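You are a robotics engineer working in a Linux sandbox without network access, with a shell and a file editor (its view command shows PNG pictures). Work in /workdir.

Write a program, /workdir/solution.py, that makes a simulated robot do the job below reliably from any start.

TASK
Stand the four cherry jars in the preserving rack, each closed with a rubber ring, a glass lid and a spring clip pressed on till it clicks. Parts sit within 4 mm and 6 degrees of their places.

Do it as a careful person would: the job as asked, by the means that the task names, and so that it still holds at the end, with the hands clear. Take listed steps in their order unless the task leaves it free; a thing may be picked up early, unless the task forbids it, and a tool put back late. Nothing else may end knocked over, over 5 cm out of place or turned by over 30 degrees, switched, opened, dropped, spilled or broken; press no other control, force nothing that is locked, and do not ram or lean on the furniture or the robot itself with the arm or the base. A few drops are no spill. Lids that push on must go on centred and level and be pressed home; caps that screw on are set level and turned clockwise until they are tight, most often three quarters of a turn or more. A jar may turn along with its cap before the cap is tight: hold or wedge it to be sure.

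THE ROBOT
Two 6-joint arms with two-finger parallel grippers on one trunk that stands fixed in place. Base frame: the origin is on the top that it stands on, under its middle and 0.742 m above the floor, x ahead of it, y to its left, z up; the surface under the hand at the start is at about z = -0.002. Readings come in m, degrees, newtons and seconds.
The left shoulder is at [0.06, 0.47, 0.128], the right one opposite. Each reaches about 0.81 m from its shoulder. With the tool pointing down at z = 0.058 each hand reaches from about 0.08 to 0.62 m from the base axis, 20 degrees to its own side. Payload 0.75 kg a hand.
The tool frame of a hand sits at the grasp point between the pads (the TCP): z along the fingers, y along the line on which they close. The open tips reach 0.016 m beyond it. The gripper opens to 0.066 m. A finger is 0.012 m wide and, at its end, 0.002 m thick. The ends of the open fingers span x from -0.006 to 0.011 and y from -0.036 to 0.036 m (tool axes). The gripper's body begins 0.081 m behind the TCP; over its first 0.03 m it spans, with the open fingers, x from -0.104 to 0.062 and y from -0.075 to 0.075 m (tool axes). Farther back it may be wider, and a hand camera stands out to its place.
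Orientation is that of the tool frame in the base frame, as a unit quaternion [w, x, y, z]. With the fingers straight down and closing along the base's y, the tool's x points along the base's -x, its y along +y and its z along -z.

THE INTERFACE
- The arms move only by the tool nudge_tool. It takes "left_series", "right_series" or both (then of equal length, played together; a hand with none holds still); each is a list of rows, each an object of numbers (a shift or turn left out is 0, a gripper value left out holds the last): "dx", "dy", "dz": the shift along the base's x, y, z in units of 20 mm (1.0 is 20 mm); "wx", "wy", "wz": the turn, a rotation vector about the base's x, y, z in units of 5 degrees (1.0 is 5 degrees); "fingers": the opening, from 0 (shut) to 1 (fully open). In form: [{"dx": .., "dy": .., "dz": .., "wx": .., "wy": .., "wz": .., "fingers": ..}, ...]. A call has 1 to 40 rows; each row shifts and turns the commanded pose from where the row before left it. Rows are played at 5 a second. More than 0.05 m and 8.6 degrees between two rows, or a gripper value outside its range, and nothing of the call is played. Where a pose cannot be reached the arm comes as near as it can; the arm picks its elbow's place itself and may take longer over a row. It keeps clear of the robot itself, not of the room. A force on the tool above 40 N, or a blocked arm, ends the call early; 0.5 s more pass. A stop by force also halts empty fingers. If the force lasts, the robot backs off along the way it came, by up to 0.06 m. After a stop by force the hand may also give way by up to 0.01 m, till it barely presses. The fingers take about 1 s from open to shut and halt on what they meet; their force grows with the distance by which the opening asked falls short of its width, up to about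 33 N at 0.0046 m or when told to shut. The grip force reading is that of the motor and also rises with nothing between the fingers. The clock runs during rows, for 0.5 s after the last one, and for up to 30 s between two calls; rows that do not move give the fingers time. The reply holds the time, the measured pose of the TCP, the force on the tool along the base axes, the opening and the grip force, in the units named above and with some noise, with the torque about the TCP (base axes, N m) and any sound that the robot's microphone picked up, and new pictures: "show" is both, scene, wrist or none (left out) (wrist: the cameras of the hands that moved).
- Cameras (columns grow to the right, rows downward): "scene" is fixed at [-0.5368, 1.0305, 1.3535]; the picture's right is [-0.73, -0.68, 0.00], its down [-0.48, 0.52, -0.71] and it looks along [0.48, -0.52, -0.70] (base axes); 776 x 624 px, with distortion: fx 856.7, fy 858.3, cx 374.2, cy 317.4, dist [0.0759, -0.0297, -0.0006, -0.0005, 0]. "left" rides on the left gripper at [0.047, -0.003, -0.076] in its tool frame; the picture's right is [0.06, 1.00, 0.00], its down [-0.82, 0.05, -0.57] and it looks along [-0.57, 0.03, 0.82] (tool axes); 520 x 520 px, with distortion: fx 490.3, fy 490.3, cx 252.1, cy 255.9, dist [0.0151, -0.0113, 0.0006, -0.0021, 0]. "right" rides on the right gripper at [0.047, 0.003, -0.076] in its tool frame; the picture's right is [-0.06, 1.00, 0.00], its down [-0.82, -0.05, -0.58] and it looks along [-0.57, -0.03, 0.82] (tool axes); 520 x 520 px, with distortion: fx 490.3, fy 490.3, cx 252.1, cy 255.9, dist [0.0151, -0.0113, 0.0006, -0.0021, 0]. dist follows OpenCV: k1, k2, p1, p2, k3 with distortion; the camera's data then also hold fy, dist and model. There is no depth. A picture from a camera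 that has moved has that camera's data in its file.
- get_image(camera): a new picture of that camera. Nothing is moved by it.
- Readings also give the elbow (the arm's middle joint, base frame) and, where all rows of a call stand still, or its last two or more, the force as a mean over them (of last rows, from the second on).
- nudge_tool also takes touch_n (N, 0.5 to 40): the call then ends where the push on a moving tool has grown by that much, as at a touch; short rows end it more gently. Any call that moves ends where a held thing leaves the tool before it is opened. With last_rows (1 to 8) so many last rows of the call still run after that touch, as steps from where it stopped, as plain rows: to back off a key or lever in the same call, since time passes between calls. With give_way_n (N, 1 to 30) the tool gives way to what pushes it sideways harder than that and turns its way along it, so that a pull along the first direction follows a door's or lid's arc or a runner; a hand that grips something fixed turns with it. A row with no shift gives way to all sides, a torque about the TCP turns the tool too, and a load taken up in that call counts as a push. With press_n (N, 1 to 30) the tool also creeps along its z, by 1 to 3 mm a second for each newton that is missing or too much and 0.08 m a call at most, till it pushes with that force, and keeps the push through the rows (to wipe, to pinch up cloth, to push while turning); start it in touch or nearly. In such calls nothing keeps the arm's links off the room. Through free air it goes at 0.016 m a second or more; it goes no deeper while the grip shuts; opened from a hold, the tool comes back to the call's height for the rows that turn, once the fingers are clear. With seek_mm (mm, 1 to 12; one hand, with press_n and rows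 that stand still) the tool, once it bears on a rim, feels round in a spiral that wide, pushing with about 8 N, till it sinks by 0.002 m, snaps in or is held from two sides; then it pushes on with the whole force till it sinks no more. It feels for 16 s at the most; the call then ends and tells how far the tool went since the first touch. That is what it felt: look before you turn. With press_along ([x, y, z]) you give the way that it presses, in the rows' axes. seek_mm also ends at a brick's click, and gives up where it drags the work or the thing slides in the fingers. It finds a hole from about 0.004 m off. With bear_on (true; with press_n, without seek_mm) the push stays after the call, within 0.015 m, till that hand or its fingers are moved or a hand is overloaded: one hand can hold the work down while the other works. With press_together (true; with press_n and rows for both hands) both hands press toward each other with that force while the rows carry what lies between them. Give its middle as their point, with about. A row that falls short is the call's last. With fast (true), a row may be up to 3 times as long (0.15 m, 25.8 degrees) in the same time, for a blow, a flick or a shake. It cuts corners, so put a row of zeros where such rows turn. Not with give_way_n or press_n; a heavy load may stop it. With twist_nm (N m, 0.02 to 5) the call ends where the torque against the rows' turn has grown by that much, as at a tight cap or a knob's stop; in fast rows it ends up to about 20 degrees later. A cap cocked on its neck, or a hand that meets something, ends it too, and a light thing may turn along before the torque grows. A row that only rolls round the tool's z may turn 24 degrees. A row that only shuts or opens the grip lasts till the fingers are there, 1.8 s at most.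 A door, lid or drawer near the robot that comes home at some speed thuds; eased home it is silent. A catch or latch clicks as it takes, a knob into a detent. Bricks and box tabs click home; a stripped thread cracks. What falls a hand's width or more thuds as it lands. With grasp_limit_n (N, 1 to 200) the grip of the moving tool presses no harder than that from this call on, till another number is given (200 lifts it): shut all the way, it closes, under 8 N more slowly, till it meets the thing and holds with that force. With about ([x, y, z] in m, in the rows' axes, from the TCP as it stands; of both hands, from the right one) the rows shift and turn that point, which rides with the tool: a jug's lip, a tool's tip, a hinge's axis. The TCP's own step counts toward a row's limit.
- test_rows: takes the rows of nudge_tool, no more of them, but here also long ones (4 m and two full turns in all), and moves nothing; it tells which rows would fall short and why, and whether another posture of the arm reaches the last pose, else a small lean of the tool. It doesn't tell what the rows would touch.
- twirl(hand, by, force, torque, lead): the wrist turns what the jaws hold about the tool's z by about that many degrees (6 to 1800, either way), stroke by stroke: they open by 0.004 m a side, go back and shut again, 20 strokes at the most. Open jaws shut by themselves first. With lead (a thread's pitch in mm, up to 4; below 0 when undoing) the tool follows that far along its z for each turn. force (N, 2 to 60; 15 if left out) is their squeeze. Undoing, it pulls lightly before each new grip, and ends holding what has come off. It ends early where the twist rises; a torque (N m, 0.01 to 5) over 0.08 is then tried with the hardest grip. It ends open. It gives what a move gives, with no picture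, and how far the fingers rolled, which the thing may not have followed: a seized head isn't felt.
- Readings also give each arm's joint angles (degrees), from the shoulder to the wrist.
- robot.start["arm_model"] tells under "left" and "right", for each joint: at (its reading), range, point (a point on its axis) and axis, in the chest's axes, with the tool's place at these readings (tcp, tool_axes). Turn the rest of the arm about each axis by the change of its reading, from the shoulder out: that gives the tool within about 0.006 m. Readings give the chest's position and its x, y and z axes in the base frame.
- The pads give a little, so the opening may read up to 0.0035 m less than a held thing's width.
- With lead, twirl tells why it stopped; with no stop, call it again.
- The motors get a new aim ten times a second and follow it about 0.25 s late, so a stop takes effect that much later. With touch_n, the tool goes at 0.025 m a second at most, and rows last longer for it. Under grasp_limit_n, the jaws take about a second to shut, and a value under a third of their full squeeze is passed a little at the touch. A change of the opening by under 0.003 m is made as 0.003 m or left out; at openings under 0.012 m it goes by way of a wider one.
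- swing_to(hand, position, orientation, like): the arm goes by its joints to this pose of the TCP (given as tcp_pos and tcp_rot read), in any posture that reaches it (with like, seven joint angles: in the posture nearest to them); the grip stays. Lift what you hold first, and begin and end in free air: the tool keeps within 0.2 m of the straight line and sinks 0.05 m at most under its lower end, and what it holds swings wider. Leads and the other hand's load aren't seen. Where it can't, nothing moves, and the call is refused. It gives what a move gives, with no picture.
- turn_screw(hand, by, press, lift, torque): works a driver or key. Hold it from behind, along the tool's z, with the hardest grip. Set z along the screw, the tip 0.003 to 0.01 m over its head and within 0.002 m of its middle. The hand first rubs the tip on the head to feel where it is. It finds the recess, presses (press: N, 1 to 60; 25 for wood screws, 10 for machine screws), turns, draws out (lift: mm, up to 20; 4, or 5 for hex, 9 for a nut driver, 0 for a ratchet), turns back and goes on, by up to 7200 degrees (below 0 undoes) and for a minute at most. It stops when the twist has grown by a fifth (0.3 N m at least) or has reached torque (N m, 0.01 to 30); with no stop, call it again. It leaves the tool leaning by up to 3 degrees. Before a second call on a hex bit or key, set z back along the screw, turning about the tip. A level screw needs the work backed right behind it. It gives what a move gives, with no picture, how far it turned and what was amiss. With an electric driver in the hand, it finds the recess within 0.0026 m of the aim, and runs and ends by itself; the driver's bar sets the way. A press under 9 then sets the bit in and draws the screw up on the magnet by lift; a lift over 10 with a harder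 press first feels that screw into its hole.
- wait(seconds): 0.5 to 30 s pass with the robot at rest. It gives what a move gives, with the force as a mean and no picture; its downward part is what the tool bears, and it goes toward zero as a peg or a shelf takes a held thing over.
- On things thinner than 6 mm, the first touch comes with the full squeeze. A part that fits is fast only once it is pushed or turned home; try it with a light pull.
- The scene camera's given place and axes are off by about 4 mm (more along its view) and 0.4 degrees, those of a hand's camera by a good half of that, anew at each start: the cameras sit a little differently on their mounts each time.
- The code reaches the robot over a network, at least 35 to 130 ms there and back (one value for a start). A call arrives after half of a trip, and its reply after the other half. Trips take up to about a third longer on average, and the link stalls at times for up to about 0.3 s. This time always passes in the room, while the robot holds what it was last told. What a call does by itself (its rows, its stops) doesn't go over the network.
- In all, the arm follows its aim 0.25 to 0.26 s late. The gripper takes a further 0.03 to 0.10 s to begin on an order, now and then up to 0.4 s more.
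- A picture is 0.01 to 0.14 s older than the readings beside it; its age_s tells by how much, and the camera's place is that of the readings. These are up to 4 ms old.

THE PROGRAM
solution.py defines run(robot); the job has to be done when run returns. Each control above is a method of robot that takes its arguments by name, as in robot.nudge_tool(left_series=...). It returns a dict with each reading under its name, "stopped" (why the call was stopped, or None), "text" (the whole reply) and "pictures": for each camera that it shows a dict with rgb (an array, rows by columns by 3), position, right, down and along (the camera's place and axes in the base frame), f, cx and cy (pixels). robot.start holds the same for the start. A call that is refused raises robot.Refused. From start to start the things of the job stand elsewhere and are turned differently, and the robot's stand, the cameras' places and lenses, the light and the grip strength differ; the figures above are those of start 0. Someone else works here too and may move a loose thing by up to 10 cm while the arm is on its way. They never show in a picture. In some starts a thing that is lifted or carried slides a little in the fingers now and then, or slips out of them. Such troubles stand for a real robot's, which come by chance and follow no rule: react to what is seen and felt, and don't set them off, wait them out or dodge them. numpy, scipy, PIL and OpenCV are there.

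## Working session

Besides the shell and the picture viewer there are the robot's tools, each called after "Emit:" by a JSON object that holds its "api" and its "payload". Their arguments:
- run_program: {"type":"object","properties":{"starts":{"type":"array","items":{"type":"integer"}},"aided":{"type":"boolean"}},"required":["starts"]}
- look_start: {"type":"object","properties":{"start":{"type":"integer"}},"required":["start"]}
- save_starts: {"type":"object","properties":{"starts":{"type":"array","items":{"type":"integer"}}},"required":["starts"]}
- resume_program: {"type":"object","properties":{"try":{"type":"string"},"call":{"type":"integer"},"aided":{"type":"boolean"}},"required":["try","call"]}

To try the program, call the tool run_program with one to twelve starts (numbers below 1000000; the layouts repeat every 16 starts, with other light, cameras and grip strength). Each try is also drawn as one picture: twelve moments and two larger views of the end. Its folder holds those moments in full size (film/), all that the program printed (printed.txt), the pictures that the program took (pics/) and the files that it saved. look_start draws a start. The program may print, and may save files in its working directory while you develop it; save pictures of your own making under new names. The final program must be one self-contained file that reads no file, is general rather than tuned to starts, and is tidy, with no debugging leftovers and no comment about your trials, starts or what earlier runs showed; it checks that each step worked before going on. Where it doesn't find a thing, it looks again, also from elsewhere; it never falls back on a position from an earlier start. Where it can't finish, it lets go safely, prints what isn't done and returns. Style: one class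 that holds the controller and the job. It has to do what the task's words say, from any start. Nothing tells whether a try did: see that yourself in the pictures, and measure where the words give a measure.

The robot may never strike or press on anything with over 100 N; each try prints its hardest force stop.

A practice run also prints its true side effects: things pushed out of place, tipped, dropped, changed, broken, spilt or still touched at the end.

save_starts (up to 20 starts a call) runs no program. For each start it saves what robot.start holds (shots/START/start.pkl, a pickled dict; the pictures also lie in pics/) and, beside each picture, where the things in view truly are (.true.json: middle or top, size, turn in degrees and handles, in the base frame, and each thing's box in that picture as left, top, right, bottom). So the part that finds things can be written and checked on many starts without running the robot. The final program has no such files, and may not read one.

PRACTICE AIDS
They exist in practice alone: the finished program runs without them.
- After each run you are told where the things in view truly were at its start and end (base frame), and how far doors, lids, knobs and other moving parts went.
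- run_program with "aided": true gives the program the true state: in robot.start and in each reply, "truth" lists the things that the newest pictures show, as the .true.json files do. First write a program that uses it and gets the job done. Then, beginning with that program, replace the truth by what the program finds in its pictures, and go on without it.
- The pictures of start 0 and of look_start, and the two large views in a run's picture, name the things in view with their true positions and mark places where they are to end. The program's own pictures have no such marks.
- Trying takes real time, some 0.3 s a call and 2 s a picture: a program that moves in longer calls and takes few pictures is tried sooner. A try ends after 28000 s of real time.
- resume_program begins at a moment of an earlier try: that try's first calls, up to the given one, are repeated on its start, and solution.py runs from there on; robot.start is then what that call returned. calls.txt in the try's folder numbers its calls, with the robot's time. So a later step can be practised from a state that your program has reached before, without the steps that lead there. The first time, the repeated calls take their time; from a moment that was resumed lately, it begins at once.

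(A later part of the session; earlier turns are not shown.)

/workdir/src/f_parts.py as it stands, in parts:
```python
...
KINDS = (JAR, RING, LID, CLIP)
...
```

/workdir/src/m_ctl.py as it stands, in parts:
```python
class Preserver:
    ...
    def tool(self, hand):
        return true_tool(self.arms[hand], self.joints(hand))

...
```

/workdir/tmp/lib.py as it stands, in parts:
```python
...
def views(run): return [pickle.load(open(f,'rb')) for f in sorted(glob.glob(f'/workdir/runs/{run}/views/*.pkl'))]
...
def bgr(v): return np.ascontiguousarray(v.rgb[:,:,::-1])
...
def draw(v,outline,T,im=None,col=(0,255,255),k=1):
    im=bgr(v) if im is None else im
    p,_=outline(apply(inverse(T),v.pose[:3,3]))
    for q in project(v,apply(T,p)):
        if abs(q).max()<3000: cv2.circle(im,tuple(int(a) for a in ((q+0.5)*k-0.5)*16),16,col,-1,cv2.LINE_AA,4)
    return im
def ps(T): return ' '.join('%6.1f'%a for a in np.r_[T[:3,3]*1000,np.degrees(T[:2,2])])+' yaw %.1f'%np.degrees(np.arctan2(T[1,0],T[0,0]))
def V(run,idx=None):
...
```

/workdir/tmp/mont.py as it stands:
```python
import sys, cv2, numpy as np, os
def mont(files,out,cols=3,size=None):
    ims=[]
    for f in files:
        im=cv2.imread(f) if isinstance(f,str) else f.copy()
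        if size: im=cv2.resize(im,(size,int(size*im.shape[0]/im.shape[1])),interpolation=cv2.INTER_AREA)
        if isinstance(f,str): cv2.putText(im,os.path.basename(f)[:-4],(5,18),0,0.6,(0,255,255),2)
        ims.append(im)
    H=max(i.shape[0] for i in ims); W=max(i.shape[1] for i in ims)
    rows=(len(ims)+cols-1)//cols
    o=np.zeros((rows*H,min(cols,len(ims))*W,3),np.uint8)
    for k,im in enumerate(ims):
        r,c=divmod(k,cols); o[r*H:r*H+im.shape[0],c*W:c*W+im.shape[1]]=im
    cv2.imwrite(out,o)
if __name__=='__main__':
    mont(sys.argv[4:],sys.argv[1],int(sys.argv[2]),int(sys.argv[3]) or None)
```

```bash
cd /workdir/tmp; cat >> lib.py <<'E'
KN={k.name:k for k in KINDS}
def show(items,cols=4,size=450,overlay=True,out='m.png'):
    ims=[]
    for run,idx in items:
        for x in V(run,idx):
            im=np.uint8(255*(bgr(x)/255.)**0.8)
            if overlay and x.held: draw(x,KN[x.held[0]].outline,x.tool@x.held[1],im)
            cv2.putText(im,'%s v%d %s'%(run[4:],x.n,x.tag),(5,510),0,0.6,(0,255,0),2); ims.append(im)
    mont(ims,out,cols,size)
E
grep -v "rack share" ../runs/011_start7/log.txt | awk '$1>=318 && $1<=340' | cut -c1-170;  grep -v "rack share\|sits" ../runs/011_start9/log.txt | awk '$1>=200 && $1<=240' | cut -c1-170; grep held ../runs/011_start[79]/log.txt | grep -v TEXT| grep -v TROU | cut -c12-150; python3 -c "
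from lib import *
show([('011_start7',[66,67,69,74]),('011_start9',[47,48,50,54])])"
```

```text
 340 c150 v68 held share=0.34 step=[-1.5 0.3 4.7 0.6 -0.8 0.2] before=0.26 step0=[-0.7 0.1 0 0 0 0] 
 211 c95 v45 locate jar score=0.17 frame=(330.0 210.7 42.1 t0.3 y-0) TRUE d[2.0 0.7 -0.9] t0 y-97
 211 c95 v45 plan jar left 7 cost=[0.1 0.1 0] goals=1 frame=(378.2 -11.7 42.8 t0.0 y89) 
 219 c97 v46 pre share=0.57 step=[-0.3 0.1 0 0 0 0] 
 222 c99 v46   creep take 2 [0.1 -1.2 -0.5] F [2.7 -2.2 0]
 225 c102 v46   creep take 3 [-0.1 -0.8 0.8] F [3.3 -2.7 -1.7]
 227 c103 v46   fingers take 56.6 31.9 [-0.3 0.4 -0.1]
 237 c106 v47 held share=0.06 step=[5.1 0 2.8 0 -13.1 0] before=0.02 step0=[0 0 0 0 0 0] 
 240 c109 v49 held share=0.10 step=[1.4 0 0.9 -0.1 17.6 0] before=0.01 step0=[0.1 0 0 0 0 0] 
_start7/log.txt: 340 c150 v68 held share=0.34 step=[-1.5 0.3 4.7 0.6 -0.8 0.2] before=0.26 step0=[-0.7 0.1 0 0 0 0] 
_start7/log.txt: 355 c161 v70 held share=0.27 step=[-3.8 0.1 1.6 0.2 -4.0 0.1] before=0.18 step0=[-0.4 -0.1 -0.1 0 0 0] 
_start7/log.txt: 359 c164 v72 held share=0.28 step=[-0.9 0 -0.4 0.1 -0.7 0.1] before=0.25 step0=[-0.6 0.1 -0.1 0 0 0] 
_start7/log.txt: 536 c244 v105 held share=0.44 step=[-0.4 0.3 0.5 0.1 -0.6 0.2] before=0.36 step0=[-0.2 0.3 0.3 0 -0.1 0] 
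_start7/log.txt: 598 c275 v114 held share=0.49 step=[0.2 -0.1 0.4 -0.1 0.6 0] before=0.45 step0=[0 -0.1 0.3 0 0.1 0] 
_start7/log.txt: 643 c298 v121 held share=0.53 step=[-0.2 0 0.7 0.1 0.6 0] before=0.47 step0=[-0.3 0 0.5 0 0.2 0] 
_start7/log.txt: 691 c322 v128 held share=0.58 step=[-0.2 -0.2 0.6 -0.1 -0.2 0] before=0.55 step0=[-0.1 -0.2 0.4 0 0 0] 
_start9/log.txt: 237 c106 v47 held share=0.06 step=[5.1 0 2.8 0 -13.1 0] before=0.02 step0=[0 0 0 0 0 0] 
_start9/log.txt: 240 c109 v49 held share=0.10 step=[1.4 0 0.9 -0.1 17.6 0] before=0.01 step0=[0.1 0 0 0 0 0] 
_start9/log.txt: 258 c122 v51 held share=0.06 step=[1.2 0 1.9 0 3.1 0] before=0.03 step0=[-0.1 0.1 0 0 0 0] 
_start9/log.txt: 261 c125 v53 held share=0.05 step=[4.5 0.1 1.8 0.1 -6.4 0] before=0.02 step0=[0.2 0 0 0 0 0] 
_start9/log.txt: 423 c207 v84 held share=0.14 step=[8.2 0 0.5 -0.1 29.3 0.1] before=0.03 step0=[0.1 0 0 0 0 0] 
_start9/log.txt: 426 c210 v86 held share=0.05 step=[1.3 0 -3.0 0 -12.9 0] before=0.04 step0=[0 0 0 0 0 0] 
_start9/log.txt: 444 c224 v88 held share=0.07 step=[3.9 0.1 0.6 0.2 -9.2 0] before=0.03 step0=[-0.3 0 -0.1 0 0 0] 
_start9/log.txt: 447 c227 v90 held share=0.09 step=[6.0 0 3.1 -0.1 -13.7 0] before=0.02 step0=[-0.1 0 0 0 0 0] 
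_start9/log.txt: 496 c251 v97 held share=0.49 step=[-0.5 -0.2 0.1 -0.5 -0.3 0] before=0.46 step0=[-0.3 -0.3 0 -0.1 0 0] 
_start9/log.txt: 858 c416 v170 held share=0.24 step=[1.9 0 -2.9 0.1 0.4 0.1] before=0.11 step0=[-0.3 0.1 -0.1 0 0 0] 
_start9/log.txt: 883 c430 v172 held share=0.09 step=[0 -0.1 -2.9 0 -8.4 0.1] before=0.05 step0=[-0.2 0 0 0 0 0] 
_start9/log.txt:1021 c488 v198 held share=0.46 step=[0.8 -0.2 0.4 -0.2 2.9 -0.1] before=0.38 step0=[0.2 -0.2 0 0 0 0] 
_start9/log.txt:1044 c502 v200 held share=0.05 step=[1.6 0 -0.4 0 1.0 0] before=0.04 step0=[0.2 0 0 0 0 0] 
```

View /workdir/tmp/m.png

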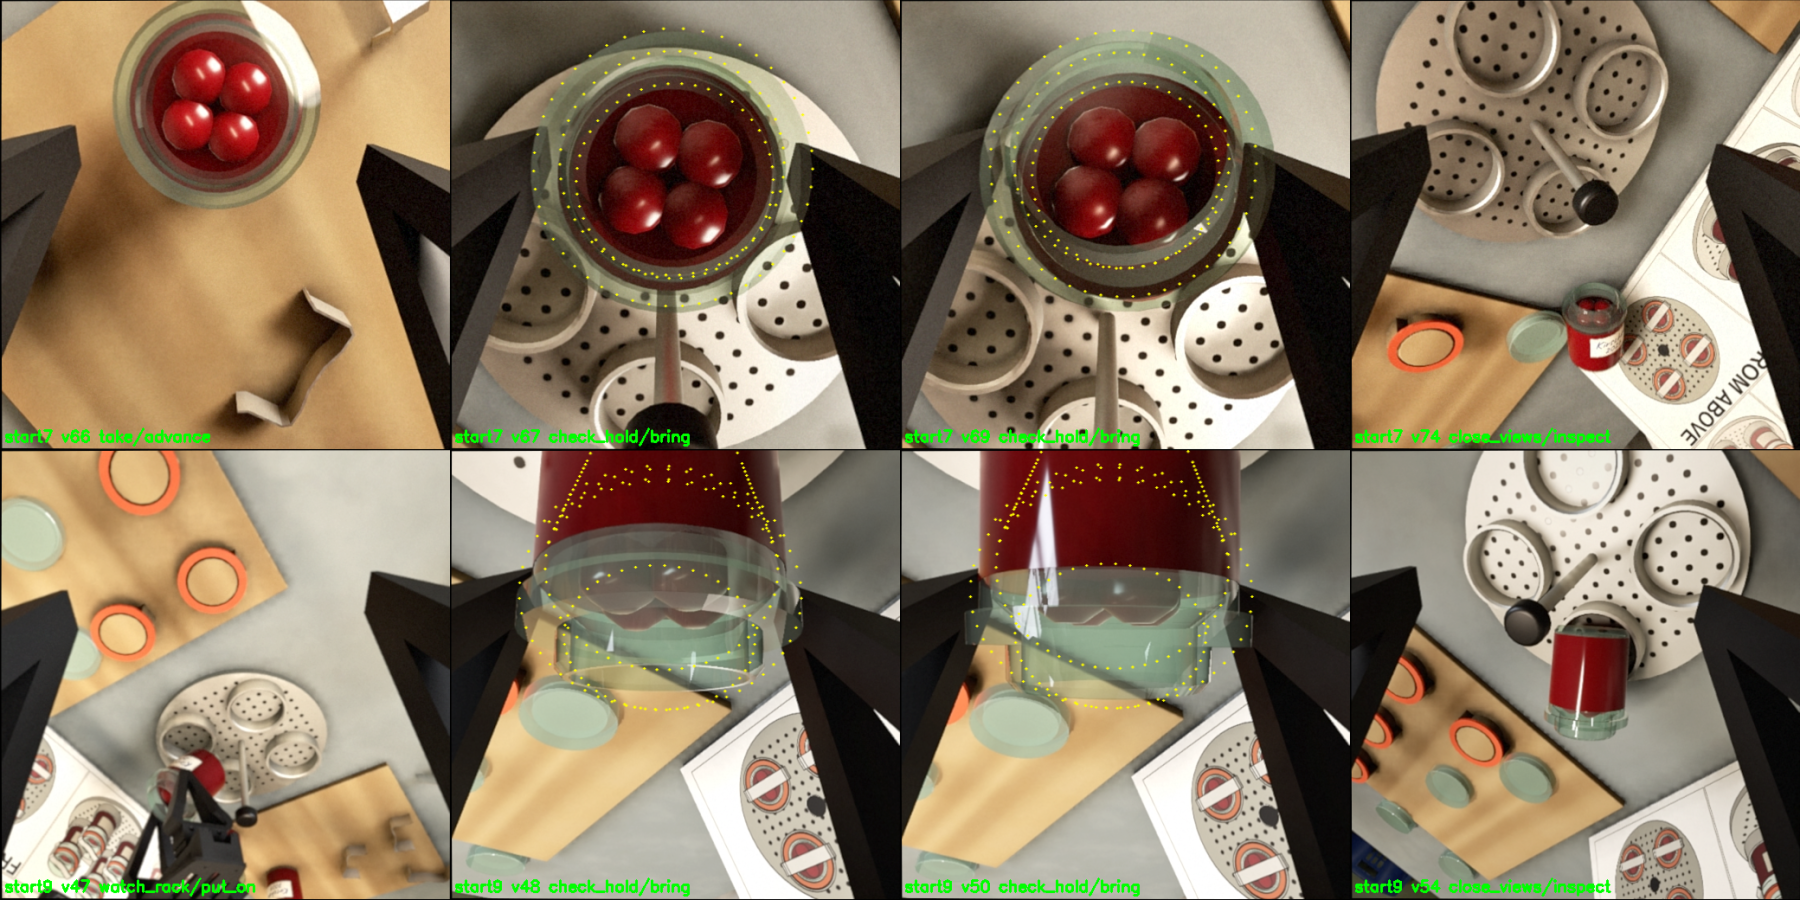

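```bash
cd /workdir/tmp; grep "cal \|rack share" ../runs/011_start9/log.txt | head -5;  awk '$1<=356' ../runs/011_start7/log.txt | grep -v survey | cut -c1-150; python3 -c "
from lib import *
for r,idx in (('011_start9',[45,46,47,48,50,83,85]),('011_start7',[66,67,68,69,71,72,73])):
  M=pickle.load(open('../runs/%s/views.pkl'%r,'rb'))
  for i in idx:
    m=M[i]; print(i,m.tag,ps(m.tool),[(t['name'][-4:],t['centre'],t['tilt']) for t in m.truth if t['name'][-3:] in('jar','ack')])
show([('011_start9',[45,46,82,83])])"
```

```text
 102 c47 v21 cal 21 [0.3 0.5 0.3 0.5 0.6 1.3] 5.26 (335.7 31.8 6.3 t0.0 y-1)
 176 c87 v41 rack share=0.37 step=[-0.2 0.4 0 0 0 -0.1] 
 204 c91 v43 rack share=0.42 step=[0.2 -0.4 0 0 0 0.1] 
 237 c107 v48 rack share=0.30 step=[-4.9 7.0 0 0 0 0.8] 
 240 c110 v50 rack share=0.29 step=[0.2 -0.1 0 0 0 -0.2] 
 107 c47 v21 cal 21 [0.6 0.4 0.3 13.2 1.7 0.7] 62.04 (355.4 -6.0 7.3 t0.0 y7)
 192 c90 v42 cal 21 [0.5 0.7 0.3 0.7 0.8 0.5] 1.92 (355.3 -5.8 7.0 t0.0 y7)
 266 c130 v62 rack share=0.37 step=[0.3 0.3 0 0 0 0] 
 295 c134 v64 rack share=0.34 step=[-0.3 0 0 0 0 0] 
 304 c138 v66 locate jar score=0.15 frame=(311.8 194.1 43.3 t0.3 y-0) TRUE d[-3.2 1.1 0.3] t0 y93
 304 c138 v66 plan jar left 4 cost=[0.3 0.3 0] goals=1 frame=(403.5 -42.6 43.5 t0.0 y97) 
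 310 c140 v67 pre share=0.72 step=[-0.1 0.2 0 0 0 0] 
 311 c141 v67   creep take 1 [0.5 0.9 -0.7] F [0.2 0.6 1.5]
 315 c144 v67   creep take 3 [-0.3 -0.7 0.7] F [2.6 -1.4 -1.0]
 317 c145 v67   fingers take 56.2 31.8 [0.2 0.4 0.3]
 340 c150 v68 held share=0.34 step=[-1.5 0.3 4.7 0.6 -0.8 0.2] before=0.26 step0=[-0.7 0.1 0 0 0 0] 
 340 c151 v69 rack share=0.36 step=[0.4 -0.2 0 0 0 0.4] 
 342 c153 v69   creep put_on 2 [0.2 0.4 -1.8] F [-0.4 -0.8 -2.7]
 347 c158 v69   creep put_on 5 [1.7 -1.4 5.9] F [6.0 -10.3 13.8]
 355 c161 v70 held share=0.27 step=[-3.8 0.1 1.6 0.2 -4.0 0.1] before=0.18 step0=[-0.4 -0.1 -0.1 0 0 0] 
 355 c162 v71 rack share=0.36 step=[-15.5 13.2 0 0 0 0.4] 
45 take/advance  333.2  211.3  112.5   -8.4   -5.0 yaw 29.8 [('rack', [0.334, 0.03, 0.056], 0), (' jar', [0.444, 0.179, 0.043], 0), (' jar', [0.42, 0.312, 0.043], 0), (' jar', [0.405, 0.514, 0.026], 86), (' jar', [0.328, 0.21, 0.043], 0)]
46 check_hold/bring  382.0  -15.8  102.5    4.9   -8.4 yaw 119.4 [('rack', [0.329, 0.038, 0.056], 0), (' jar', [0.444, 0.179, 0.043], 0), (' jar', [0.42, 0.312, 0.043], 0), (' jar', [0.405, 0.514, 0.026], 86), (' jar', [0.371, -0.004, 0.079], 36)]
47 watch_rack/put_on  192.3 -230.0  284.9    0.1   -0.1 yaw -118.9 [('rack', [0.329, 0.038, 0.056], 0), (' jar', [0.444, 0.179, 0.043], 0), (' jar', [0.42, 0.312, 0.043], 0), (' jar', [0.405, 0.514, 0.026], 86), (' jar', [0.371, -0.004, 0.079], 36)]
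48 check_hold/bring  376.8   -9.1  106.2    5.0   -8.7 yaw 120.0 [('rack', [0.329, 0.038, 0.056], 0), (' jar', [0.444, 0.179, 0.043], 0), (' jar', [0.42, 0.312, 0.043], 0), (' jar', [0.405, 0.514, 0.026], 86), (' jar', [0.366, 0.003, 0.082], 36)]
50 check_hold/bring  374.9   -8.1  102.3    4.8   -8.5 yaw 120.2 [('rack', [0.321, 0.053, 0.056], 0), (' jar', [0.444, 0.179, 0.043], 0), (' jar', [0.42, 0.312, 0.043], 0), (' jar', [0.405, 0.514, 0.026], 86), (' jar', [0.362, 0.007, 0.084], 49)]
83 check_hold/bring  371.9   21.1  108.8    6.0   -8.4 yaw 120.8 [('rack', [0.313, 0.055, 0.056], 0), (' jar', [0.364, 0.034, 0.083], 34), (' jar', [0.42, 0.312, 0.043], 0), (' jar', [0.405, 0.514, 0.026], 86), (' jar', [0.357, -0.006, 0.049], 38)]
85 check_hold/bring  363.7    9.2  110.8    5.5   -9.0 yaw 119.3 [('rack', [0.313, 0.055, 0.056], 0), (' jar', [0.354, 0.025, 0.089], 46), (' jar', [0.42, 0.312, 0.043], 0), (' jar', [0.405, 0.514, 0.026], 86), (' jar', [0.357, -0.008, 0.047], 53)]
66 take/advance  320.2  211.2  108.1   -9.9  -16.7 yaw -120.4 [('rack', [0.357, -0.008, 0.056], 0), (' jar', [0.428, 0.193, 0.043], 0), (' jar', [0.352, 0.416, 0.043], 0), (' jar', [0.442, 0.402, 0.043], 0), (' jar', [0.315, 0.193, 0.043], 0)]
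67 check_hold/bring  400.7  -37.1   98.8   15.4  -11.8 yaw -37.4 [('rack', [0.357, -0.008, 0.056], 0), (' jar', [0.428, 0.193, 0.043], 0), (' jar', [0.352, 0.416, 0.043], 0), (' jar', [0.442, 0.402, 0.043], 0), (' jar', [0.402, -0.039, 0.07], 15)]
68 watch_rack/put_on  195.4 -256.6  284.2    0.1   -0.1 yaw -122.5 [('rack', [0.357, -0.008, 0.056], 0), (' jar', [0.428, 0.193, 0.043], 0), (' jar', [0.352, 0.416, 0.043], 0), (' jar', [0.442, 0.402, 0.043], 0), (' jar', [0.402, -0.039, 0.07], 15)]
69 check_hold/bring  399.4  -37.5  101.5   15.6  -12.4 yaw -37.2 [('rack', [0.341, 0.006, 0.056], 0), (' jar', [0.428, 0.193, 0.043], 0), (' jar', [0.352, 0.416, 0.043], 0), (' jar', [0.442, 0.402, 0.043], 0), (' jar', [0.397, -0.04, 0.079], 28)]
71 check_hold/bring  383.9  -23.7  110.9   18.9  -15.2 yaw -37.1 [('rack', [0.341, 0.006, 0.056], 0), (' jar', [0.428, 0.193, 0.043], 0), (' jar', [0.352, 0.416, 0.043], 0), (' jar', [0.442, 0.402, 0.043], 0), (' jar', [0.383, -0.028, 0.088], 23)]
72 watch_rack/put_on  195.5 -256.6  284.3    0.1   -0.1 yaw -122.5 [('rack', [0.341, 0.006, 0.056], 0), (' jar', [0.428, 0.193, 0.043], 0), (' jar', [0.352, 0.416, 0.043], 0), (' jar', [0.442, 0.402, 0.043], 0), (' jar', [0.383, -0.028, 0.088], 23)]
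73 close_views/inspect  351.5   91.7  199.1  -17.6  -10.8 yaw 121.0 [('rack', [0.341, 0.006, 0.056], 0), (' jar', [0.428, 0.193, 0.043], 0), (' jar', [0.352, 0.416, 0.043], 0), (' jar', [0.442, 0.402, 0.043], 0), (' jar', [0.485, -0.132, 0.03], 96)]
```

View /workdir/tmp/m.png

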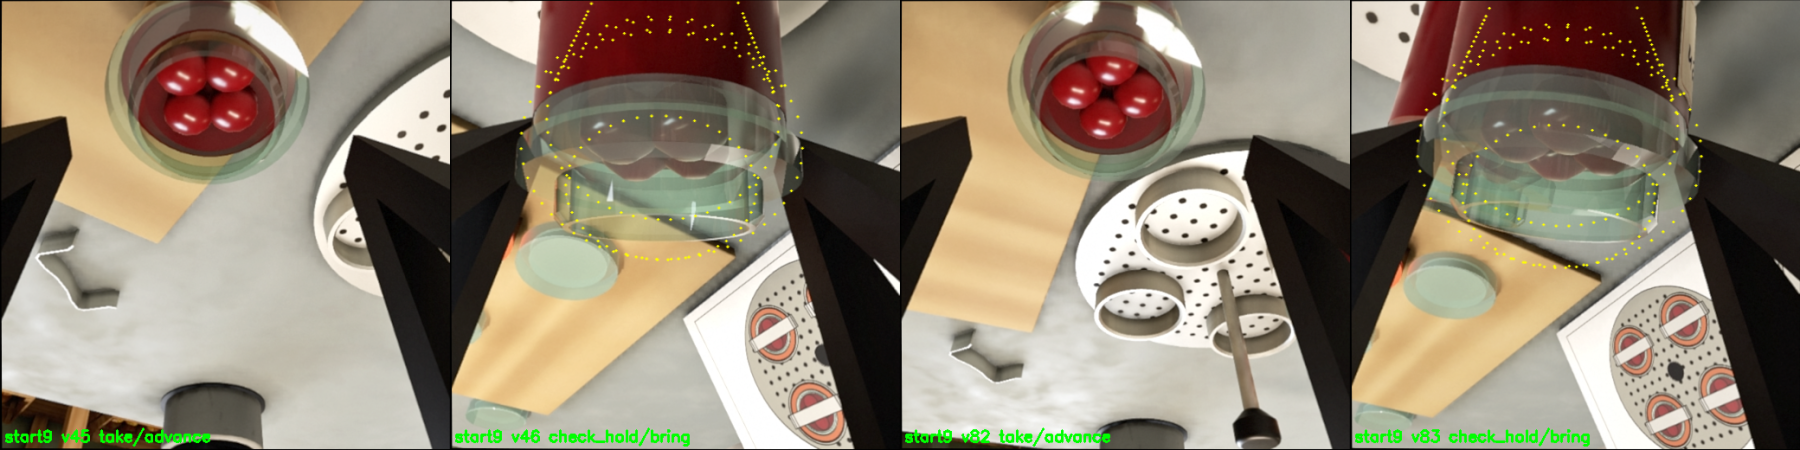

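```bash
cd /workdir && wc -l src/*.py exp/*.py && cat build.sh mkres.py
```

```text
   198 src/a_geom.py
   151 src/b_view.py
   239 src/c_fit.py
    59 src/e_room.py
   104 src/f_parts.py
   606 src/m_ctl.py
     2 src/z_run.py
    28 exp/_r.py
    76 exp/base.py
    53 exp/dbg.py
    26 exp/e1.py
    49 exp/e2.py
    36 exp/e3.py
     9 exp/e4.py
     6 exp/j1.py
    16 exp/k1.py
    67 exp/vis.py
    31 exp/x7.py
  1756 total
#!/bin/bash
# no arg: final build (note lines stripped); with arg: debug build
cd /workdir
if [ -n "$1" ]; then cat src/[a-y]_*.py exp/dbg.py "$1" > solution.py; else cat src/[a-z]_*.py | grep -v '^ *self\.note(' > solution.py; fi
python3 -m py_compile solution.py
# usage: mkres.py RUN VIEW exp/file.py  -> builds solution.py with resumed(robot) holding the state at that view
import sys,pickle,base64,subprocess
run,n,f=sys.argv[1:]; d=f'/workdir/runs/{run}'
m=pickle.load(open(d+'/views.pkl','rb'))[int(n)]; arms,_=pickle.load(open(d+'/cal.pkl','rb')); m.truth=None
b=base64.b64encode(pickle.dumps((arms,m))).decode()
open('/workdir/exp/_r.py','w').write('''
import base64
def resumed(robot):
    s=Dbg(robot); s.state=robot.wait(seconds=0.5); arms,m=pickle.loads(base64.b64decode("%s"))
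    s.rack,s.card=m.rack,m.card; K={k.name:k for k in KINDS}
    s.parts=[Record(kind=K[n],pose=T,rank=apart(T,s.rack)) for n,T in m.parts]
    for k,ps_ in zip(s.stacks,m.stacks): k.parts=[p for T in ps_ for p in s.parts if np.array_equal(p.pose,T)]; k.clicked=len(k.parts)==4
    s.stands=[Record(kind=STAND,pose=pose(p.pose[:3,3])) for p in s.loose(RING)]; s.surveys=1; s.astray=False
    for h,a in s.arms.items():
        a.__dict__.update(arms[h].__dict__); a.command=lead_pose(a,s.joints(h),a.sense); a.parked=h!=m.hand
    pickle.dump((arms,s.rack),open('cal.pkl','wb'))
    return s
'''%b+open(f).read())
subprocess.run(['/workdir/build.sh','exp/_r.py']); print('call',m.call,m.tag)
```

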